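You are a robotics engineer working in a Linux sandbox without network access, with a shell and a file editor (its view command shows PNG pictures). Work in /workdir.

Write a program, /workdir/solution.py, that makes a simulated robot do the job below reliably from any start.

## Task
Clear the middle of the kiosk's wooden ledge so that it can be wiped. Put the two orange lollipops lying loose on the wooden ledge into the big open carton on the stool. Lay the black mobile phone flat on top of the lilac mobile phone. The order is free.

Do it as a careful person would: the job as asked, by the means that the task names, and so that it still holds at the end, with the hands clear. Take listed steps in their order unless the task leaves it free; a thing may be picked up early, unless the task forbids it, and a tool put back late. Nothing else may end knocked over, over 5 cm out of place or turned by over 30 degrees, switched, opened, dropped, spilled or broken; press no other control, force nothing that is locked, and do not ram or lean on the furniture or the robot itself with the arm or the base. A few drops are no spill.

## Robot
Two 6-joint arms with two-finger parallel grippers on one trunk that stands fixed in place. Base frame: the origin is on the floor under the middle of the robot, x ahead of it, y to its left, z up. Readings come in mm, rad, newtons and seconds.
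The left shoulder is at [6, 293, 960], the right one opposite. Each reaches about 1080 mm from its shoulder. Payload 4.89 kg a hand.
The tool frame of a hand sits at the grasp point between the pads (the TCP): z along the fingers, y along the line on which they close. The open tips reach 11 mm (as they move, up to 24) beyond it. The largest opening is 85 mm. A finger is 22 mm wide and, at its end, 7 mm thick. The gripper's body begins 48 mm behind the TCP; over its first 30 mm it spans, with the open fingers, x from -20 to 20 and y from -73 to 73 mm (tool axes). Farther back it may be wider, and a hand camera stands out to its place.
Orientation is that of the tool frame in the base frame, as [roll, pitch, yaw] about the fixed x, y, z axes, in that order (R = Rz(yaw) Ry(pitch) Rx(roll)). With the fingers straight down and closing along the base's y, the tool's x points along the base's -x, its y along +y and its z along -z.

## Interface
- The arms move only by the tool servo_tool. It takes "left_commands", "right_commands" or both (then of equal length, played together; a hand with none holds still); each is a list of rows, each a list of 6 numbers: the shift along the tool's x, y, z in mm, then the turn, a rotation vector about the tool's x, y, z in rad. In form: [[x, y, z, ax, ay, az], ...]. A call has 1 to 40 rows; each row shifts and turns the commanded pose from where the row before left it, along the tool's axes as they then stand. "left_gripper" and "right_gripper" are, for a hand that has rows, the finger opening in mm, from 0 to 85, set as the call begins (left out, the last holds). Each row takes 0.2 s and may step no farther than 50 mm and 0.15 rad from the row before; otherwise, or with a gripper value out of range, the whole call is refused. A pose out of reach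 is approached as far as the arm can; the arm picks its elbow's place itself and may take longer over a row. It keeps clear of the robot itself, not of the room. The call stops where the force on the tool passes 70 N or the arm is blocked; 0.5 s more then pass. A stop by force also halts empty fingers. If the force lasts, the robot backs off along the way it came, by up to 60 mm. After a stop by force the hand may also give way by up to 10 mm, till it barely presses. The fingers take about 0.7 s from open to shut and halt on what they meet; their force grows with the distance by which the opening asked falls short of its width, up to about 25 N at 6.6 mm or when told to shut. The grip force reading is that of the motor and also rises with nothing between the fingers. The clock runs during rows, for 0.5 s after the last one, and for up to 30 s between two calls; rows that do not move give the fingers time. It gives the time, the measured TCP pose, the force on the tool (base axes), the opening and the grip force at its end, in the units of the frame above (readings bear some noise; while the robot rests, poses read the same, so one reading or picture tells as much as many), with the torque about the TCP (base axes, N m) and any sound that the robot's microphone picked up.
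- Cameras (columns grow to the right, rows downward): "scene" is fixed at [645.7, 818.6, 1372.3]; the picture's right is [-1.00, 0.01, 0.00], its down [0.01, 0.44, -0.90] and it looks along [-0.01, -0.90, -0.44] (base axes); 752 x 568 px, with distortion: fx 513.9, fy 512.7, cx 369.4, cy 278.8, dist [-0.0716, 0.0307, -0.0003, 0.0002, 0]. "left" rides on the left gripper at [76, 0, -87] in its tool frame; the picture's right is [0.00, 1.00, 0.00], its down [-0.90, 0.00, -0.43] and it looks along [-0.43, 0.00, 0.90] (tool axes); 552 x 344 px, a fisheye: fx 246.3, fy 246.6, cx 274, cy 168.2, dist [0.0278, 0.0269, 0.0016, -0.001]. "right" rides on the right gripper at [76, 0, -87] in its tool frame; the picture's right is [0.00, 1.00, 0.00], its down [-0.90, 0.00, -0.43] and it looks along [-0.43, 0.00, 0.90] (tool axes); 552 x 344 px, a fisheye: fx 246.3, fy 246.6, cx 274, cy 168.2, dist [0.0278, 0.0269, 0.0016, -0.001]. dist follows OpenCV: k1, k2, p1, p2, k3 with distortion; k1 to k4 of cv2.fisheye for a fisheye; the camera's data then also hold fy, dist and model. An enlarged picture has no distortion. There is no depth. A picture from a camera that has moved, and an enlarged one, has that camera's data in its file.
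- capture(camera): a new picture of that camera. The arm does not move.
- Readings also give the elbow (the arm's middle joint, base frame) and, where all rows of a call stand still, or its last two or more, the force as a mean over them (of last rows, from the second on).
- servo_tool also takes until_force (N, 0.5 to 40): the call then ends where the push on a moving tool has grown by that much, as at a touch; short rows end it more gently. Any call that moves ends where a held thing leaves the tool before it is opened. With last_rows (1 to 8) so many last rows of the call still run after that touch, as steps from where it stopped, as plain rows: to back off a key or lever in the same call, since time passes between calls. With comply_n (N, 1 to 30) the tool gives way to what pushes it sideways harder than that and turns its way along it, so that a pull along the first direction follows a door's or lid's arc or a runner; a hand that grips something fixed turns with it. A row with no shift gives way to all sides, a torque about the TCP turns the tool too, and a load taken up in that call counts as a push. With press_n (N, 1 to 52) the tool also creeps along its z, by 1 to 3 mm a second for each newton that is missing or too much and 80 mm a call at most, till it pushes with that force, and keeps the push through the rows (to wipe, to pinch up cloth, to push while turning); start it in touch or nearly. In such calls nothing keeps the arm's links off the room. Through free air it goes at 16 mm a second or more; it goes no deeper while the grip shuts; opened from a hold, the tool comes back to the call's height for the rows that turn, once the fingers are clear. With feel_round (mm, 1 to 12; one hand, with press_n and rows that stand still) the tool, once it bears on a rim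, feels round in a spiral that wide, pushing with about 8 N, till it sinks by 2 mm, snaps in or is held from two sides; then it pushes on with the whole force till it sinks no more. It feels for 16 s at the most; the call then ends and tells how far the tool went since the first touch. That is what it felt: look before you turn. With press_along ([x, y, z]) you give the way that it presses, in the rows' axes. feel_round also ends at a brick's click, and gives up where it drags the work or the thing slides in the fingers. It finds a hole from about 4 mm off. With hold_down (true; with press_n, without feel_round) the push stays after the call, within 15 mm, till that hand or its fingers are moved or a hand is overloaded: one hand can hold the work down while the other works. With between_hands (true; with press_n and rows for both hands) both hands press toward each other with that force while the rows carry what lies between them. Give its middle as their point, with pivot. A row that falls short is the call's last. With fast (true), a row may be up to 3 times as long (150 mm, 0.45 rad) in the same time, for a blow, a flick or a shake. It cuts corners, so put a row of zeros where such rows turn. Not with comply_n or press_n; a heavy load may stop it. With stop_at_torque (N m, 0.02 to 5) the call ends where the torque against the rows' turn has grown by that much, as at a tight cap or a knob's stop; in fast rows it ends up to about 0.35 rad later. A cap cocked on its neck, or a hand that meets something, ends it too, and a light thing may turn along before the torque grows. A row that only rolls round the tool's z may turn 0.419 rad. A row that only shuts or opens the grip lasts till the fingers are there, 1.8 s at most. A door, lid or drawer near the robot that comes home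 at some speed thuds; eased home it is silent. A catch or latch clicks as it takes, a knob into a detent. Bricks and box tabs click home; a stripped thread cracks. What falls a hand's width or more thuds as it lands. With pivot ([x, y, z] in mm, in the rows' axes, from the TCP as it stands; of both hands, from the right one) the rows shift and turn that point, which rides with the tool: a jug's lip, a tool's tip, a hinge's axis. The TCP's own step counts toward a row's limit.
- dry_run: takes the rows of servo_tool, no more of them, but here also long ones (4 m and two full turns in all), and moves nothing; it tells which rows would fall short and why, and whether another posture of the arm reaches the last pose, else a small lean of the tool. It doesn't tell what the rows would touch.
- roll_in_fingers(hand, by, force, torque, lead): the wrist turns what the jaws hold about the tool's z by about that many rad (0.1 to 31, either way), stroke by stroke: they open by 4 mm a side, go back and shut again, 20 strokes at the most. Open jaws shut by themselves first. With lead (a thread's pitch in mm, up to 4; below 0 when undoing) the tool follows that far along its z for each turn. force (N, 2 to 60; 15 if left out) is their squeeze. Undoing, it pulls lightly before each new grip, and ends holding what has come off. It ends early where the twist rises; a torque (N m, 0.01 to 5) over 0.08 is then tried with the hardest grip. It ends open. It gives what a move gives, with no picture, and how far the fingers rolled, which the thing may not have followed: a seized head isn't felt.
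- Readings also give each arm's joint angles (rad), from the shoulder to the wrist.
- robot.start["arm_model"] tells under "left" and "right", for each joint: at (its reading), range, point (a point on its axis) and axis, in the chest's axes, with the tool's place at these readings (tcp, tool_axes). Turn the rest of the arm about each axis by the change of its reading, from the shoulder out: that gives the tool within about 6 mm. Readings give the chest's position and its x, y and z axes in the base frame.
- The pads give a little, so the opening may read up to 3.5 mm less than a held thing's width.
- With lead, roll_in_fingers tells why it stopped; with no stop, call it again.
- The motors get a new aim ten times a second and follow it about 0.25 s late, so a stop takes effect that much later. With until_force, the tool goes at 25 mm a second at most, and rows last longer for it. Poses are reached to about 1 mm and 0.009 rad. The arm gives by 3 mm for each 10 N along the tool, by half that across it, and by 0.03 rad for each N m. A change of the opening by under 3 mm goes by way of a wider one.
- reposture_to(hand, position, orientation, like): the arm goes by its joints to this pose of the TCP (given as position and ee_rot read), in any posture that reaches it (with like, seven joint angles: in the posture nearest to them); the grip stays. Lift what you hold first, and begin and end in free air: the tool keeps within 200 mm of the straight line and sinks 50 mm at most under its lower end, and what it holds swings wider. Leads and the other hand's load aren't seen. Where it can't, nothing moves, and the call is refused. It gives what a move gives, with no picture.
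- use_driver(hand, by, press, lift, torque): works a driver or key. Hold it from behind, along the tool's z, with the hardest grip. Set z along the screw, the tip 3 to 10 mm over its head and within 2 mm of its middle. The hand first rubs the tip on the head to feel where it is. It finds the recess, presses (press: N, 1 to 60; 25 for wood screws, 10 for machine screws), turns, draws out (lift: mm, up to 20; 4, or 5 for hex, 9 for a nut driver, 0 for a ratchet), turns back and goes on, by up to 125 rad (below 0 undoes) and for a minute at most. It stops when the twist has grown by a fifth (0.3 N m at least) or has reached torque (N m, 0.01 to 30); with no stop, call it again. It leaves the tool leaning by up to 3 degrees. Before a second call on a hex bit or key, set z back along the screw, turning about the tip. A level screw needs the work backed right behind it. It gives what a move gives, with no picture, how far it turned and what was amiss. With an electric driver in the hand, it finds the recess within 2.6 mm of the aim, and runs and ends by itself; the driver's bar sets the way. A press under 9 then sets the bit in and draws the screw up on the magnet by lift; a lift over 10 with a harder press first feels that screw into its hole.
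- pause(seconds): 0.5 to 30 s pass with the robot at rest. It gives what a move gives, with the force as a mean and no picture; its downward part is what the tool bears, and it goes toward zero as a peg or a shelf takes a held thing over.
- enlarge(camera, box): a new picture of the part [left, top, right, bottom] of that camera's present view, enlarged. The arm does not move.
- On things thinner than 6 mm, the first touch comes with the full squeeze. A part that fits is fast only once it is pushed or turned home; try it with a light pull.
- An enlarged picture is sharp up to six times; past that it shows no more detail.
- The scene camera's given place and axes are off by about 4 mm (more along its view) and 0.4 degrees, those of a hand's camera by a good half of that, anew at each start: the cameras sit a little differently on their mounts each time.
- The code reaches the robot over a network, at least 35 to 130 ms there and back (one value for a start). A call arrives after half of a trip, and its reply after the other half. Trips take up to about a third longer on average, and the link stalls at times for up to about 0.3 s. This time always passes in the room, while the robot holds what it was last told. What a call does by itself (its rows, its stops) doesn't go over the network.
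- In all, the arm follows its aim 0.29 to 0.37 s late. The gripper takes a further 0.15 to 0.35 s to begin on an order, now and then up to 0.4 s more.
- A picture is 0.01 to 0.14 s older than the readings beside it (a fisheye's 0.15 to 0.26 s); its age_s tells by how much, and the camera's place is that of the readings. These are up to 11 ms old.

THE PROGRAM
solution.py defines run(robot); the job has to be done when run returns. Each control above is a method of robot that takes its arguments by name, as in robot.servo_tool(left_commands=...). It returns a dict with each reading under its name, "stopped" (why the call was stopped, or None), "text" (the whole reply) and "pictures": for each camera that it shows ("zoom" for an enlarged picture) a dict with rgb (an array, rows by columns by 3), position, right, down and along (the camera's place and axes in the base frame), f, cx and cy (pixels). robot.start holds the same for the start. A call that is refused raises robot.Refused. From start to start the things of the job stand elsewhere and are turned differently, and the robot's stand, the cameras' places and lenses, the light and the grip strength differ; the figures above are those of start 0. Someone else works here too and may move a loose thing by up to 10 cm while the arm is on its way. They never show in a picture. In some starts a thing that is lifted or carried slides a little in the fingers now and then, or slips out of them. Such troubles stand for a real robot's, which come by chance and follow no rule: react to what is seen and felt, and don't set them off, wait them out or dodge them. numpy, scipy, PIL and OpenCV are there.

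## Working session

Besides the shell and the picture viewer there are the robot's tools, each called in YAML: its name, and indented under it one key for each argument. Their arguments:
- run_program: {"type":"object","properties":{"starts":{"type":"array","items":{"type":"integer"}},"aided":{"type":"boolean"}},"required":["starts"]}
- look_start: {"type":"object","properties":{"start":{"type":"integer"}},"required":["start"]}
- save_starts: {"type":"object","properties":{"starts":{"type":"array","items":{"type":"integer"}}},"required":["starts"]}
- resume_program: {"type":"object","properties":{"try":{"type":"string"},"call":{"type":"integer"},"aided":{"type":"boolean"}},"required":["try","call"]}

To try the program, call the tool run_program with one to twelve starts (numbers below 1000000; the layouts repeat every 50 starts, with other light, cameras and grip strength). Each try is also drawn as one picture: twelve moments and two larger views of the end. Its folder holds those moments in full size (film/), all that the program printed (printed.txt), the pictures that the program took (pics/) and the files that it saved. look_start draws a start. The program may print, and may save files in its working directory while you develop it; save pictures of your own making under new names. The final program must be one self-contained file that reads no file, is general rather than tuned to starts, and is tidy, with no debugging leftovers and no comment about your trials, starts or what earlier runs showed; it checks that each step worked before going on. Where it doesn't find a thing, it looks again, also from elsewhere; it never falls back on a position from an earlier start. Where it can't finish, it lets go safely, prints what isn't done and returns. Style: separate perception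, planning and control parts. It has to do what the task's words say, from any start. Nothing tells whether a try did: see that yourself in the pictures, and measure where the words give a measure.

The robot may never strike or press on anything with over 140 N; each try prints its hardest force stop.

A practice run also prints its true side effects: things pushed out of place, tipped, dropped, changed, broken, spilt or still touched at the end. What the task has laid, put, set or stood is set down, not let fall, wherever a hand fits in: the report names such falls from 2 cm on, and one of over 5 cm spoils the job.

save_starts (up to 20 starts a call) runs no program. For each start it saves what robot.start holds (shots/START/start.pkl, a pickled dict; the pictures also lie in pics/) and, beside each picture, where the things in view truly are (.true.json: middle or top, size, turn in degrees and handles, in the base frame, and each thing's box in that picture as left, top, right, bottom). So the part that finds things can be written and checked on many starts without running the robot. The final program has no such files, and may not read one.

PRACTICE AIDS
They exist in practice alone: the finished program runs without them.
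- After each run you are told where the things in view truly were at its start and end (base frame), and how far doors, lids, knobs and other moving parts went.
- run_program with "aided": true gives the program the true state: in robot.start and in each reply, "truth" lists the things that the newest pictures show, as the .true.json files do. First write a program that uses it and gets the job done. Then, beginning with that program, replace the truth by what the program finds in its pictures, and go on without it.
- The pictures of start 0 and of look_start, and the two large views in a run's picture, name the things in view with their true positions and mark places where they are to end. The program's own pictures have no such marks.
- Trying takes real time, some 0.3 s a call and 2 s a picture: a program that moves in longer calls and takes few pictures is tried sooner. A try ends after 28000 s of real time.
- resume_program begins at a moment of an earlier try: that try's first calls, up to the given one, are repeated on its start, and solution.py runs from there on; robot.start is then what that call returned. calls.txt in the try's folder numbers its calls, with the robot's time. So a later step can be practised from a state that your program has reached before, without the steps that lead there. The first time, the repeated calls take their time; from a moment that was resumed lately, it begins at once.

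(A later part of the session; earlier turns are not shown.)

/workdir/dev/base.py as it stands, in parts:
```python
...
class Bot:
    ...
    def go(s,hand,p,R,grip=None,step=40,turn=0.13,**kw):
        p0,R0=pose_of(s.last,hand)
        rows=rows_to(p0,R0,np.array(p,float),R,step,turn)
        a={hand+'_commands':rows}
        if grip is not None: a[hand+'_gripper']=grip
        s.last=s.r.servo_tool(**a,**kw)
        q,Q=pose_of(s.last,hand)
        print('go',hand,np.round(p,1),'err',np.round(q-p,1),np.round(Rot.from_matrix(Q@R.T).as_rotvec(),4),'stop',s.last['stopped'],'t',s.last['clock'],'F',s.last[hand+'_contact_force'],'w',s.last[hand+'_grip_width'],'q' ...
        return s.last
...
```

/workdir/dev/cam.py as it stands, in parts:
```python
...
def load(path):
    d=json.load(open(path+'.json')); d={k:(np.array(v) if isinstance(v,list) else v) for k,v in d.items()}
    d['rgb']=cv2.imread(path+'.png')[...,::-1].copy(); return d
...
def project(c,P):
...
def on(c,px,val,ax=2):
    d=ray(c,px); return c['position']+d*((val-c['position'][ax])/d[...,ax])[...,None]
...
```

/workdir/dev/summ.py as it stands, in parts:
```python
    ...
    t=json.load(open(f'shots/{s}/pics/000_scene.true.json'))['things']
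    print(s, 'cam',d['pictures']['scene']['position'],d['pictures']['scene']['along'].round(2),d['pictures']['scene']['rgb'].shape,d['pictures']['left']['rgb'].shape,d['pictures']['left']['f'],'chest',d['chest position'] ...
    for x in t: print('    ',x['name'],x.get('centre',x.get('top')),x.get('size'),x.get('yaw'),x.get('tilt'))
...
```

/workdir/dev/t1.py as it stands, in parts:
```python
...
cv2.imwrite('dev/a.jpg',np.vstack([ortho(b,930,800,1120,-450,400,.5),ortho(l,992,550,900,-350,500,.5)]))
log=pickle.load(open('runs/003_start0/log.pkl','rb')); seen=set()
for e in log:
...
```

View /workdir/dev/a.jpg

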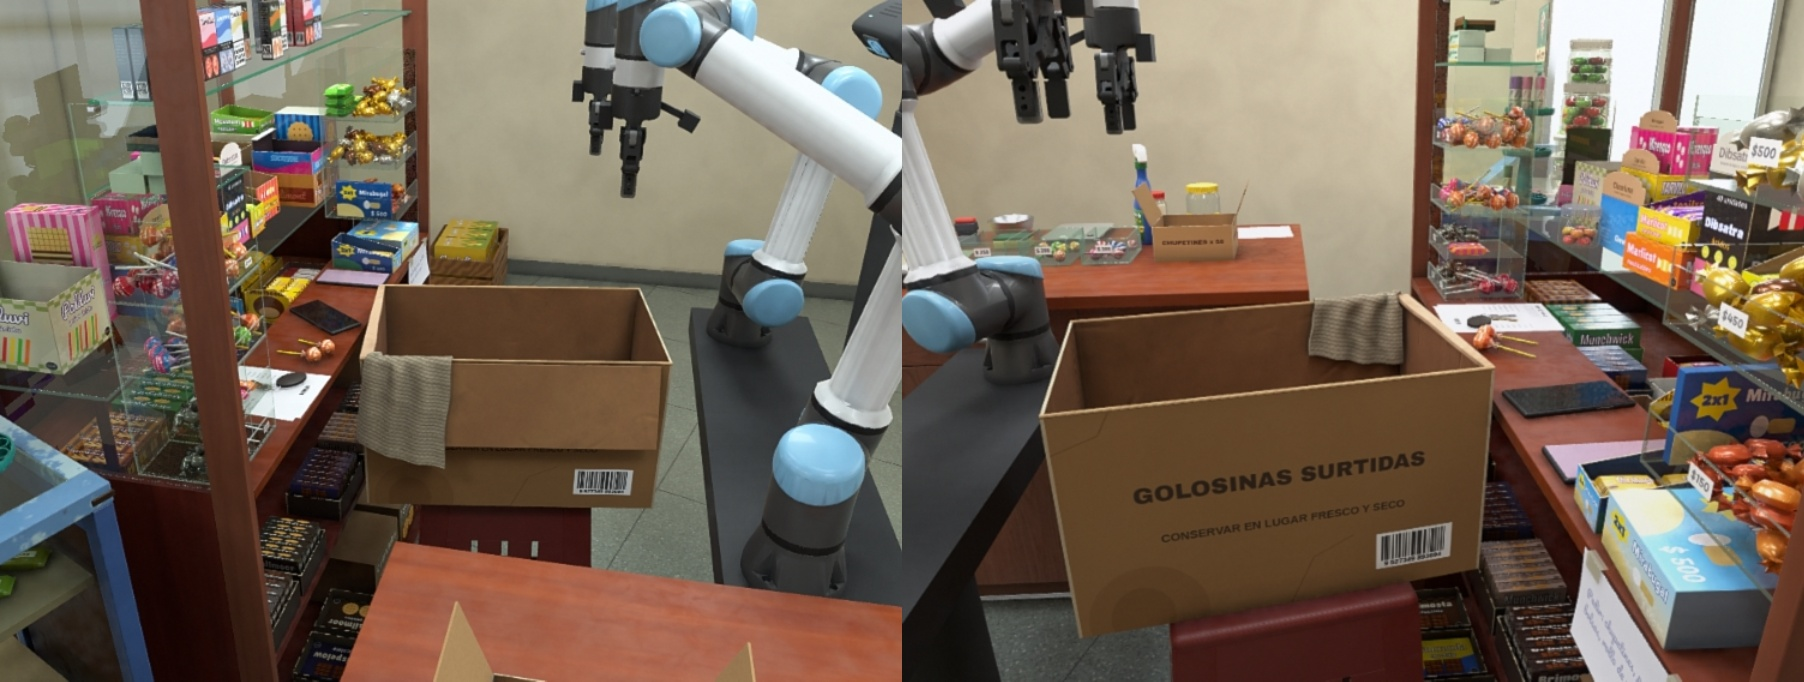

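```bash
cd /workdir; mkdir -p src; cat > src/a_common.py <<'E'
"""Clear the kiosk's ledge: the two orange lollipops go into the carton, the black phone onto the lilac one.

Units are mm, rad and N, in the robot's base frame unless said otherwise. Sizes and heights of the
furniture and of the things are known; where everything stands is measured with the hand cameras.
"""
import itertools
from dataclasses import dataclass, field, replace
from functools import lru_cache

import cv2
import numpy as np
from scipy.ndimage import gaussian_filter1d
from scipy.optimize import least_squares
from scipy.spatial.transform import Rotation

# ======================================================================================
# The workplace
# ======================================================================================

DEG = np.pi / 180
UP = np.array([0.0, 0.0, 1.0])

LEDGE_Z = 930.0
LEDGE_DEPTH = 190.0
LEDGE_BARE_LENGTH = 500.0    # from the wafer box to the delivery notes
LEDGE_OPEN_LENGTH = 680.0    # from the wafer box to the rack at the left end
CARTON_SIZE = np.array([542.0, 378.0])
CARTON_RIM_Z = 992.0
CARTON_FLOOR_Z = 684.0
PHONE_SIZE = np.array([160.0, 75.0])
PHONE_THICKNESS = 9.0
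BALL_RADIUS = 14.5
STICK_RADIUS = 2.0
STICK_LENGTH = 85.0          # from the middle of the ball to the stick's end
FULL_OPENING = 85.0
FINGER_HALF_WIDTH = 11.0


def unit(angle):
    """The level unit vector(s) (x, y) at this angle."""
    return np.stack([np.cos(angle), np.sin(angle)], axis=-1)


def turned(xy, angle):
    xy = np.asarray(xy, float)
    return xy[..., :1] * unit(angle) + xy[..., 1:2] * unit(angle + np.pi / 2)


def at_height(xy, z):
    xy = np.asarray(xy, float)
    return np.concatenate([xy, np.broadcast_to(z, xy.shape[:-1])[..., None]], axis=-1)


def wrapped(angle, period=2 * np.pi):
    return (angle + period / 2) % period - period / 2


def dot(a, b):
    return np.sum(a * b, axis=-1)


def length(vector):
    return np.linalg.norm(vector, axis=-1)


def combinations(*choices):
    """Every combination of the choices, as one flat array for each of them."""
    return [grid.ravel() for grid in np.meshgrid(*choices, indexing="ij")]


@dataclass
class Pose:
    """A tool pose, or many: position (..., 3) and axes (..., 3, 3), whose columns are x, y and z."""
    position: np.ndarray
    axes: np.ndarray

    def __getitem__(self, index):
        return Pose(self.position[index], self.axes[index])

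    def __len__(self):
        return len(self.position)

    def shifted(self, by):
        return Pose(self.position + by, self.axes)

    def to_base(self, points):
        return self.position[..., None, :] + points @ np.swapaxes(self.axes, -1, -2)

    def to_tool(self, points):
        return (points - self.position) @ self.axes

    @staticmethod
    def joined(paths):
        return Pose(np.concatenate([p.position for p in paths]), np.concatenate([p.axes for p in paths]))


@dataclass
class Ledge:
    """The ledge runs along y. Its bare part begins at the blue wafer box on the right."""
    front: float
    right: float

    @property
    def back(self):
        return self.front + LEDGE_DEPTH


@dataclass
class Carton:
    centre: np.ndarray
    yaw: float               # of the long side


@dataclass
class Phone:
    centre: np.ndarray
    yaw: float               # of the long side
    bottom: float = LEDGE_Z

    @property
    def top(self):
        return self.bottom + PHONE_THICKNESS


@dataclass
class Lollipop:
    ball: np.ndarray
    yaw: float               # from the ball along the stick
    bottom: float = LEDGE_Z

    def point(self, along):
        """The point(s) of its axis this far from the middle of the ball."""
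        along = np.asarray(along, float)
        height = BALL_RADIUS - (BALL_RADIUS - STICK_RADIUS) * along / STICK_LENGTH
        return at_height(self.ball + along[..., None] * unit(self.yaw), self.bottom + height)


@dataclass
class Scene:
    """What has been seen so far."""
    carton: Carton = None
    ledge: Ledge = None
    black: Phone = None
    lilac: Phone = None
    lollipops: list = field(default_factory=list)


def tip_reach(opening):
    """How far the fingertips reach beyond the TCP at this opening."""
    return float(np.interp(opening, [0, 10, 20, 40, 60, 75, 85], [24.0, 24.3, 24.0, 22.3, 18.6, 14.5, 11.0]))


def finger_segments(opening):
    """The fingers' links, each as the eight corners of a convex piece in the tool frame."""
    pad, tip = opening / 2, tip_reach(opening)
    knuckle = np.interp(opening, [0, 30, 85], [57, 63, 68]), np.interp(opening, [0, 30, 85], [-64, -72, -92])
    outlines = [
        (11, [(pad, tip), (pad + 7, tip), (pad + 12, tip - 6), (pad, tip - 6)]),
        (11, [(pad, tip - 6), (pad + 12, tip - 6), (pad + 13, tip - 35), (pad, tip - 35)]),
        (14, [(pad, tip - 35), (pad + 13, tip - 35), (pad + 30, tip - 46), (pad, tip - 52)]),
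        (14, [(pad + 30, tip - 46), (pad + 18, tip - 50), (knuckle[0] - 14, knuckle[1]), knuckle]),
        (20, [(pad - 1, tip - 44), (pad + 12, tip - 46), (24, -88), (6, -80)]),
    ]
    return [np.array([(x, side * y, z) for x in (-half, half) for y, z in outline], float)
            for side in (-1, 1) for half, outline in outlines]


def box_corners(x, y, z):
    return np.array([(a, b, c) for a in x for b, c in ((y[0], z[0]), (y[1], z[0]), (y[1], z[1]), (y[0], z[1]))], float)


PALM = box_corners((-20, 20), (-42, 42), (-98, -50))
SIDE_BOX = box_corners((-56, -34), (-17, 17), (-120, -77))
CAMERA_BODY = np.array([(x, y, z) for y in (-14, 14) for x, z in ((86, -78), (97, -101), (72, -115), (60, -91))], float)


E
cat > src/c_planning.py <<'E'
# ======================================================================================
# Planning
# ======================================================================================

class Arm:
    """Closed-form kinematics of one arm, elbow up. The left arm is the right one's mirror image."""

    def __init__(self, name, start):
        model = start["arm_model"][name]
        self.name = name
        self.mirror = np.array([1.0, -1.0 if name == "left" else 1.0, 1.0])
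        base, shoulder, _, elbow, wrist, bend, roll = np.array(model["point"]) * self.mirror
        across, forward = np.array(model["axis"])[[1, 5]] * self.mirror
        self.base = base + np.array(start["chest position"]) * self.mirror
        self.upper_arm = length(np.cross(elbow - shoulder, across))
        self.forearm = length(np.cross(wrist - elbow, across))
        self.side_offset = abs((bend - base) @ across)
        self.wrist_offset = abs((roll - bend) @ forward)
        self.hand_length = length(np.cross(np.array(model["tcp"]) * self.mirror - bend, forward))
        self.roll_limit = model["range"][-1][1] - 1.5 * DEG

    def joints(self, pose):
        """The joint angles for the pose(s), and by how much the arm could stretch further."""
        x, z = pose.axes[..., 0] * self.mirror, pose.axes[..., 2] * self.mirror
        centre = pose.position * self.mirror - self.hand_length * z - self.base
        radius = np.maximum(length(centre[..., :2]), self.side_offset)
        pan = np.arctan2(centre[..., 1], centre[..., 0]) - np.arcsin(self.side_offset / radius)
        ahead, across = at_height(unit(pan), 0.0), at_height(unit(pan + np.pi / 2), 0.0)
        offset = np.cross(z, across)
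        offset /= length(offset)[..., None]
        wrist = centre - self.wrist_offset * offset
        out, up = dot(wrist, ahead), wrist[..., 2]
        a, b = self.upper_arm, self.forearm
        elbow = np.arccos(np.clip((out ** 2 + up ** 2 - a ** 2 - b ** 2) / (2 * a * b), -1, 1))
        shoulder = np.arctan2(out, up) - np.arctan2(b * np.sin(elbow), a + b * np.cos(elbow))
        pitch = shoulder + elbow - np.arctan2(-offset[..., 2], dot(offset, ahead))
        bend = np.arccos(np.clip(dot(z, across), -1, 1))
        roll = np.arctan2(dot(x, np.cross(offset, z)), -dot(x, offset))
        return np.stack([pan, shoulder, elbow, pitch, bend, roll], axis=-1), a + b - np.hypot(out, up)

    def reaches(self, pose, spare=8.0):
        joints, slack = self.joints(pose)
        return (slack > spare) & (np.abs(joints[..., 5]) < self.roll_limit)

    def pose(self, joints):
        _, _, centre, across, offset = self._skeleton(joints)
        bend, roll = joints[..., 4:5], joints[..., 5:6]
        z = np.cos(bend) * across + np.sin(bend) * np.cross(across, offset)
        x = np.sin(roll) * np.cross(offset, z) - np.cos(roll) * offset
        position, x, z = (centre + self.hand_length * z) * self.mirror, x * self.mirror, z * self.mirror
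        return Pose(position, np.stack([x, np.cross(z, x), z], axis=-1))

    def spheres(self, joints):
        """Spheres that cover the elbow, the forearm and the wrist: middles (..., n, 3) and radii (n)."""
        elbow, wrist, centre, _, offset = self._skeleton(joints)
        bend = centre - self.wrist_offset * offset
        links = [(elbow, wrist, np.linspace(0, 1, 11), 42), (wrist, bend, np.linspace(-0.2, 1, 6), 44),
                 (bend, centre, np.linspace(-0.2, 1, 5), 44), (elbow, elbow, [0], 65)]
        middles = np.stack([a + (b - a) * t for a, b, steps, _ in links for t in steps], axis=-2)
        return middles * self.mirror, np.array([radius for _, _, steps, radius in links for _ in steps], float)

    def _skeleton(self, joints):
        pan, shoulder = joints[..., 0], joints[..., 1:2]
        forearm = shoulder + joints[..., 2:3]
        pitch = forearm - joints[..., 3:4]
        ahead, across = at_height(unit(pan), 0.0), at_height(unit(pan + np.pi / 2), 0.0)
        elbow = self.base + self.upper_arm * (np.sin(shoulder) * ahead + np.cos(shoulder) * UP)
        wrist = elbow + self.forearm * (np.sin(forearm) * ahead + np.cos(forearm) * UP)
        offset = np.cos(pitch) * ahead - np.sin(pitch) * UP
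        return elbow, wrist, wrist + self.side_offset * across + self.wrist_offset * offset, across, offset


@dataclass
class Block:
    """An upright box from which the robot keeps a margin."""
    centre: np.ndarray
    size: np.ndarray
    yaw: float
    bottom: float
    top: float
    margin: float

    @staticmethod
    def between(x, y, z, margin):
        return Block(np.array([np.mean(x), np.mean(y)]), np.array([x[1] - x[0], y[1] - y[0]]), 0.0, *z, margin)

    def distance(self, points):
        x, y = points[..., 0] - self.centre[0], points[..., 1] - self.centre[1]
        cos, sin = unit(self.yaw)
        u, v = np.abs(cos * x + sin * y) - self.size[0] / 2, np.abs(cos * y - sin * x) - self.size[1] / 2
        w = np.maximum(self.bottom - points[..., 2], points[..., 2] - self.top)
        outside = np.sqrt(np.maximum(u, 0) ** 2 + np.maximum(v, 0) ** 2 + np.maximum(w, 0) ** 2)
        return outside + np.minimum(np.maximum(np.maximum(u, v), w), 0) - self.margin


@dataclass
class Rod:
    """All points within a radius of a line piece; a ball if both ends are the same."""
    start: np.ndarray
    end: np.ndarray
    radius: float

    def distance(self, points):
        way = self.end - self.start
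        share = np.clip((points - self.start) @ way / max(way @ way, 1e-9), 0, 1)
        return length(points - self.start - share[..., None] * way) - self.radius


def carton_obstacles(carton):
    """The four walls, and the rag that hangs over the left one."""
    long, wide = CARTON_SIZE
    parts = [((long / 2 - 5, 0), (12, wide), 0), ((-long / 2 + 5, 0), (12, wide), 0),
             ((0, wide / 2), (long, 20), 0), ((0, -wide / 2 + 3), (long, 8), 0),
             ((long / 2 - 90, wide / 2 - 25), (175, 90), 8)]
    return [Block(carton.centre + turned(place, carton.yaw), np.array(size), carton.yaw,
                  CARTON_FLOOR_Z, CARTON_RIM_Z + extra, 7.0) for place, size, extra in parts]


def kiosk_obstacles(ledge):
    """The ledge, the glass shelves with their goods, the racks at both ends and the sloping wafer box."""
    x, y, z = ledge.front, ledge.right, LEDGE_Z
    whole = (y - 350, y + 1000)
    blocks = [Block.between((x, ledge.back), whole, (0, z), 0.0),
              Block.between((x + 203, x + 600), whole, (z + 120, z + 132), 12.0),
              Block.between((x + 270, x + 600), whole, (z + 120, z + 400), 12.0),
              Block.between((x + 203, x + 600), (y + 540, y + 1000), (z + 120, z + 200), 12.0),
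              Block.between((x, x + 600), whole, (z + 570, z + 900), 15.0),
              Block.between((x - 5, x + 600), (y - 350, y - 85), (0, z + 900), 15.0),
              Block.between((x - 5, x + 600), (y + LEDGE_OPEN_LENGTH, y + 1000), (0, z + 900), 15.0)]
    for along in np.arange(15.0, 165.0, 25.0):
        share = (along + 10) / 150
        blocks.append(Block.between((x + along, x + along + 25), (y - 90, y + 6 - 10 * share),
                                    (z, z + 41 + 28 * share), 2.0))
    return blocks


def phone_obstacle(phone):
    return Block(phone.centre, PHONE_SIZE, phone.yaw, phone.bottom, phone.top - 2.0, 2.0)


def lollipop_obstacles(lollipop):
    ball = lollipop.point(0.0)
    return [Rod(ball, ball, BALL_RADIUS + 1), Rod(ball, lollipop.point(STICK_LENGTH), STICK_RADIUS + 1)]


def obstacles_of(scene, without=()):
    """Everything in the scene that the robot must not touch, apart from the things named."""
    def counts(thing):
        return thing is not None and not any(thing is other for other in without)

    found = carton_obstacles(scene.carton) if scene.carton else []
    found += kiosk_obstacles(scene.ledge) if scene.ledge else []
    found += [phone_obstacle(phone) for phone in (scene.black, scene.lilac) if counts(phone)]
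    return found + [part for lollipop in scene.lollipops if counts(lollipop) for part in lollipop_obstacles(lollipop)]


def edge_points(corners, spacing=15.0):
    """Points along the twelve edges of a piece whose corners are two rings of four."""
    edges = [(ring + i, ring + (i + 1) % 4) for ring in (0, 4) for i in range(4)] + [(i, i + 4) for i in range(4)]
    return np.concatenate([np.linspace(corners[a], corners[b], int(length(corners[b] - corners[a]) / spacing) + 2)
                           for a, b in edges])


@lru_cache(maxsize=None)
def hand_spheres(opening):
    """Points and spheres that outline the hand in the tool frame: middles and radii."""
    pieces = finger_segments(opening) + [PALM, SIDE_BOX, CAMERA_BODY]
    points = np.unique(np.concatenate([edge_points(piece, 24.0) for piece in pieces]).round(1), axis=0)
    round_parts = [(0, 0, z, 40) for z in range(-120, -270, -20)] + [(45, 0, -113, 8), (60, 0, -106, 8)]
    round_parts += [(*(30 * unit(angle)), -104, 9) for angle in np.arange(12) * 30 * DEG]
    spheres = np.concatenate([at_height(points, 0.0), round_parts])
    return spheres[:, :3], spheres[:, 3]


def free_space(points, radii, obstacles):
    """For each set of spheres (..., n, 3), the least room that it leaves to the obstacles."""
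    return np.min([(obstacle.distance(points) - radii).min(axis=-1) for obstacle in obstacles], axis=0)


def clearance(arm, poses, opening, obstacles, load=None, spare=8.0):
    """The room that arm, hand and load have at each pose: below 0 in a collision, -inf out of reach."""
    room = np.where(arm.reaches(poses, spare), np.inf, -np.inf)
    hand, hand_radii = hand_spheres(round(opening))
    if load is not None:
        hand, hand_radii = np.concatenate([hand, load[:, :3]]), np.concatenate([hand_radii, load[:, 3]])
    reached = np.flatnonzero(room > 0) if obstacles else []
    for first in range(0, len(reached), 200):
        some = reached[first:first + 200]
        links, link_radii = arm.spheres(arm.joints(poses[some])[0])
        points = np.concatenate([poses[some].to_base(hand), links], axis=-2)
        room[some] = free_space(points, np.concatenate([hand_radii, link_radii]), obstacles)
    return room


def leaning_axes(heading, lean, camera_ahead):
    """Tool axes with the fingers leaning from straight down toward the heading, and closing level.

    The camera rides ahead of the fingers and above them, or else behind them and low.
    """
    heading, lean, camera_ahead = np.broadcast_arrays(heading, lean, camera_ahead)
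    z = at_height(np.sin(lean)[..., None] * unit(heading), -np.cos(lean))
    y = at_height(unit(heading + np.where(camera_ahead, -np.pi / 2, np.pi / 2)), 0.0)
    return np.stack([np.cross(y, z), y, z], axis=-1)


def tips_at(point, heading, lean, camera_ahead, opening):
    """The leaning pose(s) in which the point lies midway between the fingertips' lowest corners."""
    axes = leaning_axes(heading, lean, camera_ahead)
    low_side = np.where(camera_ahead, -1.0, 1.0)[..., None] * axes[..., 0]
    position = point - tip_reach(opening) * axes[..., 2] - FINGER_HALF_WIDTH * low_side
    return Pose(position, np.broadcast_to(axes, position.shape + (3,)))


E
cat > dev/t3.py <<'E'
import sys,pickle,time; sys.path.insert(0,'dev')
exec(open('src/a_common.py').read()+open('src/c_planning.py').read())
st=pickle.load(open('shots/0/start.pkl','rb'))
for n in('left','right'):
    a=Arm(n,st); print(vars(a)); P=Pose(np.array(st[n+'_position']),Rotation.from_euler('xyz',st[n+'_ee_rot']).as_matrix()); q,_=a.joints(P); print(q,st[n+'_joint angles'],a.pose(q).position, np.abs(a.pose(q).axes-P.axes).max())
print(len(hand_spheres(85)[0]))
import cam; c=cam.load('shots/13/pics/000_scene'); print(cam.on(c,(410/1.2,12/1.2),-600,1))
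for dx,dy in((0,0),(50,0),(50,50)):
    o=np.array([dx,dy]); sc=Scene(Carton(np.array([542,44])+o,10*DEG),Ledge(850+dx,-308+dy),None,Phone(np.array([945,-245])+o,0))
    print('offset',dx,dy)
    ok=[]
    for ca in (False,True):
        for lean in np.arange(10,46,4):
            d,s=combinations(np.array([0,-3,-6,3,6])*DEG,[0,3,6,9,12])
            P=tips_at(at_height(sc.lilac.centre+np.stack([-6+0*s,s],-1),940),d,lean*DEG,ca,74)
            c=clearance(a,P,80,obstacles_of(sc,[sc.lilac])); c2=clearance(a,P.shifted(UP*20),80,obstacles_of(sc,[sc.lilac]))
            g=np.flatnonzero((c>0)&(c2>0))
            if len(g): print((ca,int(lean),round(d[g[0]]/DEG),int(s[g[0]])),end=' '); ok.append((ca,lean,np.sign(a.joints(P[g[0]])[0][5])))
    print()
    for y in (-120,-80,-30,30):
      for x in (905,925,945,965,985):
        line=''
        for psi in range(-80,100,5):
            ca,lean,sg=np.array(ok).T; ca=ca>0
            P=tips_at(at_height(np.array([x,y])+o-6*unit(psi*DEG),931),psi*DEG,lean*DEG,ca,74)
            ob=obstacles_of(sc); c=(clearance(a,P,85,ob)>0)&(clearance(a,P.shifted(UP*25),85,ob)>0)
            same=np.sign(a.joints(P)[0][:,5])==sg
            line+='B' if (c&~ca).any() and (c&ca&same).any() else 'n' if (c&~ca).any() else 'A' if (c&ca&same).any() else 'a' if c.any() else '.'
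            if psi==-5: line+='|'
        print('%4d %4d'%(x,y),line)
E
time python3 dev/t3.py
```

```text
{'name': 'left', 'mirror': array([ 1., -1.,  1.]), 'base': array([  60. , -420. ,  960.1]), 'upper_arm': np.float64(425.03172782184816), 'forearm': np.float64(392.0831923441065), 'side_offset': np.float64(134.03957999999997), 'wrist_offset': np.float64(100.05224), 'hand_length': np.float64(242.0820818381629), 'roll_limit': 3.028150061220085}
[ 0.39870494 -0.18783638  1.34512206  1.15705528  1.57134236  0.39929765] [0.4, -0.187, 0.0, 1.344, 1.157, 1.571, 0.4] [ 357.9  149.2 1293.1] 2.220446049250313e-16
{'name': 'right', 'mirror': array([1., 1., 1.]), 'base': array([  60. , -420. ,  960.1]), 'upper_arm': np.float64(424.9745857801387), 'forearm': np.float64(392.0052778548294), 'side_offset': np.float64(133.93977999999998), 'wrist_offset': np.float64(100.03715), 'hand_length': np.float64(242.06799162133126), 'roll_limit': 3.028150061220085}
[ 0.39692931 -0.17522435  1.29927113  1.12543369  1.56748217  0.39633895] [0.396, -0.175, 0.0, 1.299, 1.124, 1.567, 0.396] [ 358.2 -148.9 1306. ] 1.1102230246251565e-16
224
[ 890.81328603 -600.         1488.89503435]
offset 0 0
(False, 18, 0, 12) (False, 22, 0, 12) (False, 26, 0, 12) (False, 30, 0, 12) (False, 34, 0, 12) (False, 38, 0, 12) (False, 42, 0, 12) (True, 22, -3, 12) (True, 26, -3, 12) (True, 30, -6, 9) (True, 34, -6, 9) (True, 38, -6, 9) (True, 42, -6, 9) 
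 905 -120 ....AAAAAAABAAAA|Annnnn.......nnnn...
 925 -120 .....AAAAAAAAAAA|Bnnnnnnnnnnnnnnn....
 945 -120 ......BAAAAAAAAA|Bnnnnnnnnnnnnn......
 965 -120 .......BBBAABBBB|Bnnnnnnnnnnn........
 985 -120 ........BBBBBBBB|Bnnnnnnnn...........
 905  -80 ...........ABBBB|AA..annn............
 925  -80 ........AAAAAAAB|AA..annnnnnnnnn.....
 945  -80 .......BAAAAAAAA|AA..nnnnnnnnn.......
 965  -80 ........BBAAAAAA|AB..nnnnnnn.........
 985  -80 ..........BBBBBA|BBnnnnnnnn..........
 905  -30 ............ABBB|BBBnnaaaa...........
 925  -30 .........AAAAAAA|AA...aaaaannnnnnn...
 945  -30 .........AAAAAAA|AA...aaaannnnnn.....
 965  -30 ...........AAAAA|AA...aannnnnnn......
 985  -30 ............BBBB|BBnnnnnnnnnn........
 905   30 ..............AB|BBBnnnaaaaaa........
 925   30 ............AAAA|AAA...aaaaaannnnnn..
 945   30 ............AAAA|AAA...aaaannnnnn....
 965   30 ..............AA|AAA...nnnnnnnnn.....
 985   30 ................|BBBnnnnnnnnn........
offset 50 0
(False, 18, 0, 12) (False, 22, 0, 12) (False, 26, 0, 12) (False, 30, 0, 12) (False, 34, 0, 12) (False, 38, 0, 12) (False, 42, 0, 12) (True, 22, -6, 0) (True, 26, -6, 9) (True, 30, -6, 9) (True, 34, -6, 9) (True, 38, -6, 9) (True, 42, -6, 9) 
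 905 -120 ..........ABAAAA|Annnnn.......nnnn...
 925 -120 ..............AA|Annnnnnnnnnnnnnn....
 945 -120 ...........AAAAA|Annnnnnnnnnnnn......
 965 -120 ...........AAAAA|Bnnnnnnnnnnn........
 985 -120 .............AAA|Bnnnnnnnn...........
 905  -80 ............nBBB|AA..annn............
 925  -80 ................|....annnnnn.........
 945  -80 .............AAA|AA..nnnnnnnnn.......
 965  -80 .............AAA|AA..nnnnnnn.........
 985  -80 ...............A|A..nnnnnn...........
 905  -30 ..............nn|nnnnnaaa............
 925  -30 ................|.........annn.......
 945  -30 ................|AA...aaaannnn.......
 965  -30 ...............A|AA...aaannn.........
 985  -30 ................|.....ann............
 905   30 ...............n|nnnnnn..............
 925   30 ................|..A...aaaa.a.n......
 945   30 ................|..A...aaaaa.........
 965   30 ................|....................
 985   30 ................|....................
offset 50 50
(False, 22, 0, 12) (False, 26, 0, 12) (False, 30, 0, 12) (False, 34, 0, 12) (False, 38, 0, 12) (False, 42, 0, 12) (True, 22, -3, 9) (True, 26, -3, 12) (True, 30, -3, 12) (True, 34, -3, 12) (True, 38, -3, 12) (True, 42, -3, 12) 
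 905 -120 ...........n..AA|ABnnn........nnn....
 925 -120 ................|.Bnnnnnnn.nnnnn.....
 945 -120 .............AAA|ABnnnnnnnnnnn.......
 965 -120 .............AAA|ABnnnnnnnn..........
 985 -120 ...............A|BBnnnnn.............
 905  -80 .............nnn|.....nn.............
 925  -80 ................|.....nnnnn..........
 945  -80 ................|AA..nnnnnnnn........
 965  -80 ...............A|AA..nnnnn...........
 985  -80 ................|...nnnnn............
 905  -30 ................|nnnnn...............
 925  -30 ................|..........n.........
 945  -30 ................|........annn........
 965  -30 ................|.....aaa............
 985  -30 ................|....................
 905   30 ................|.nnnnn..............
 925   30 ................|....................
 945   30 ................|....................
 965   30 ................|....................
 985   30 ................|....................
real	0m4.088s
user	0m4.103s
sys	0m0.084s
```

```bash
cd /workdir; cat > dev/t4.py <<'E'
import sys,pickle,time; sys.path.insert(0,'dev')
exec(open('src/a_common.py').read()+open('src/c_planning.py').read())
import cam
log=pickle.load(open('runs/003_start0/log.pkl','rb'))
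ims=[]
for e in [e for e in log if e[1]=='zoom'][1:3]+[log[2]]:
    c=e[2]; r=e[4]; h='left' if e[1]=='zoom' else 'right'; P=Pose(np.array(r[h+'_position'])+([-5,0,9] if h=='left' else 0),Rotation.from_euler('xyz',r[h+'_ee_rot']).as_matrix())
    k=3; im=cv2.resize((255*(c['rgb'][...,::-1]/255.)**0.6).astype(np.uint8),None,fx=k,fy=k,interpolation=cv2.INTER_CUBIC)
    for piece in finger_segments(r[h+'_grip_width'])+[PALM,SIDE_BOX]+([CAMERA_BODY] if h=='left' else []):
        px=(cam.project(c,P.to_base(edge_points(piece,4)))+.5)*k
        cv2.polylines(im,[cv2.convexHull(px.astype(np.int32))],True,(0,255,0),1)
    ims.append(im[750:1650,580:1580] if h=='left' else np.pad(im[550:],((0,0),(0,2000-im.shape[1]),(0,0))))
cv2.imwrite('dev/a.jpg',cv2.resize(np.vstack([np.hstack(ims[:2]),ims[2]]),None,fx=.8,fy=.8,interpolation=cv2.INTER_AREA))
E
python3 dev/t4.py
```

```text
(no output)
```

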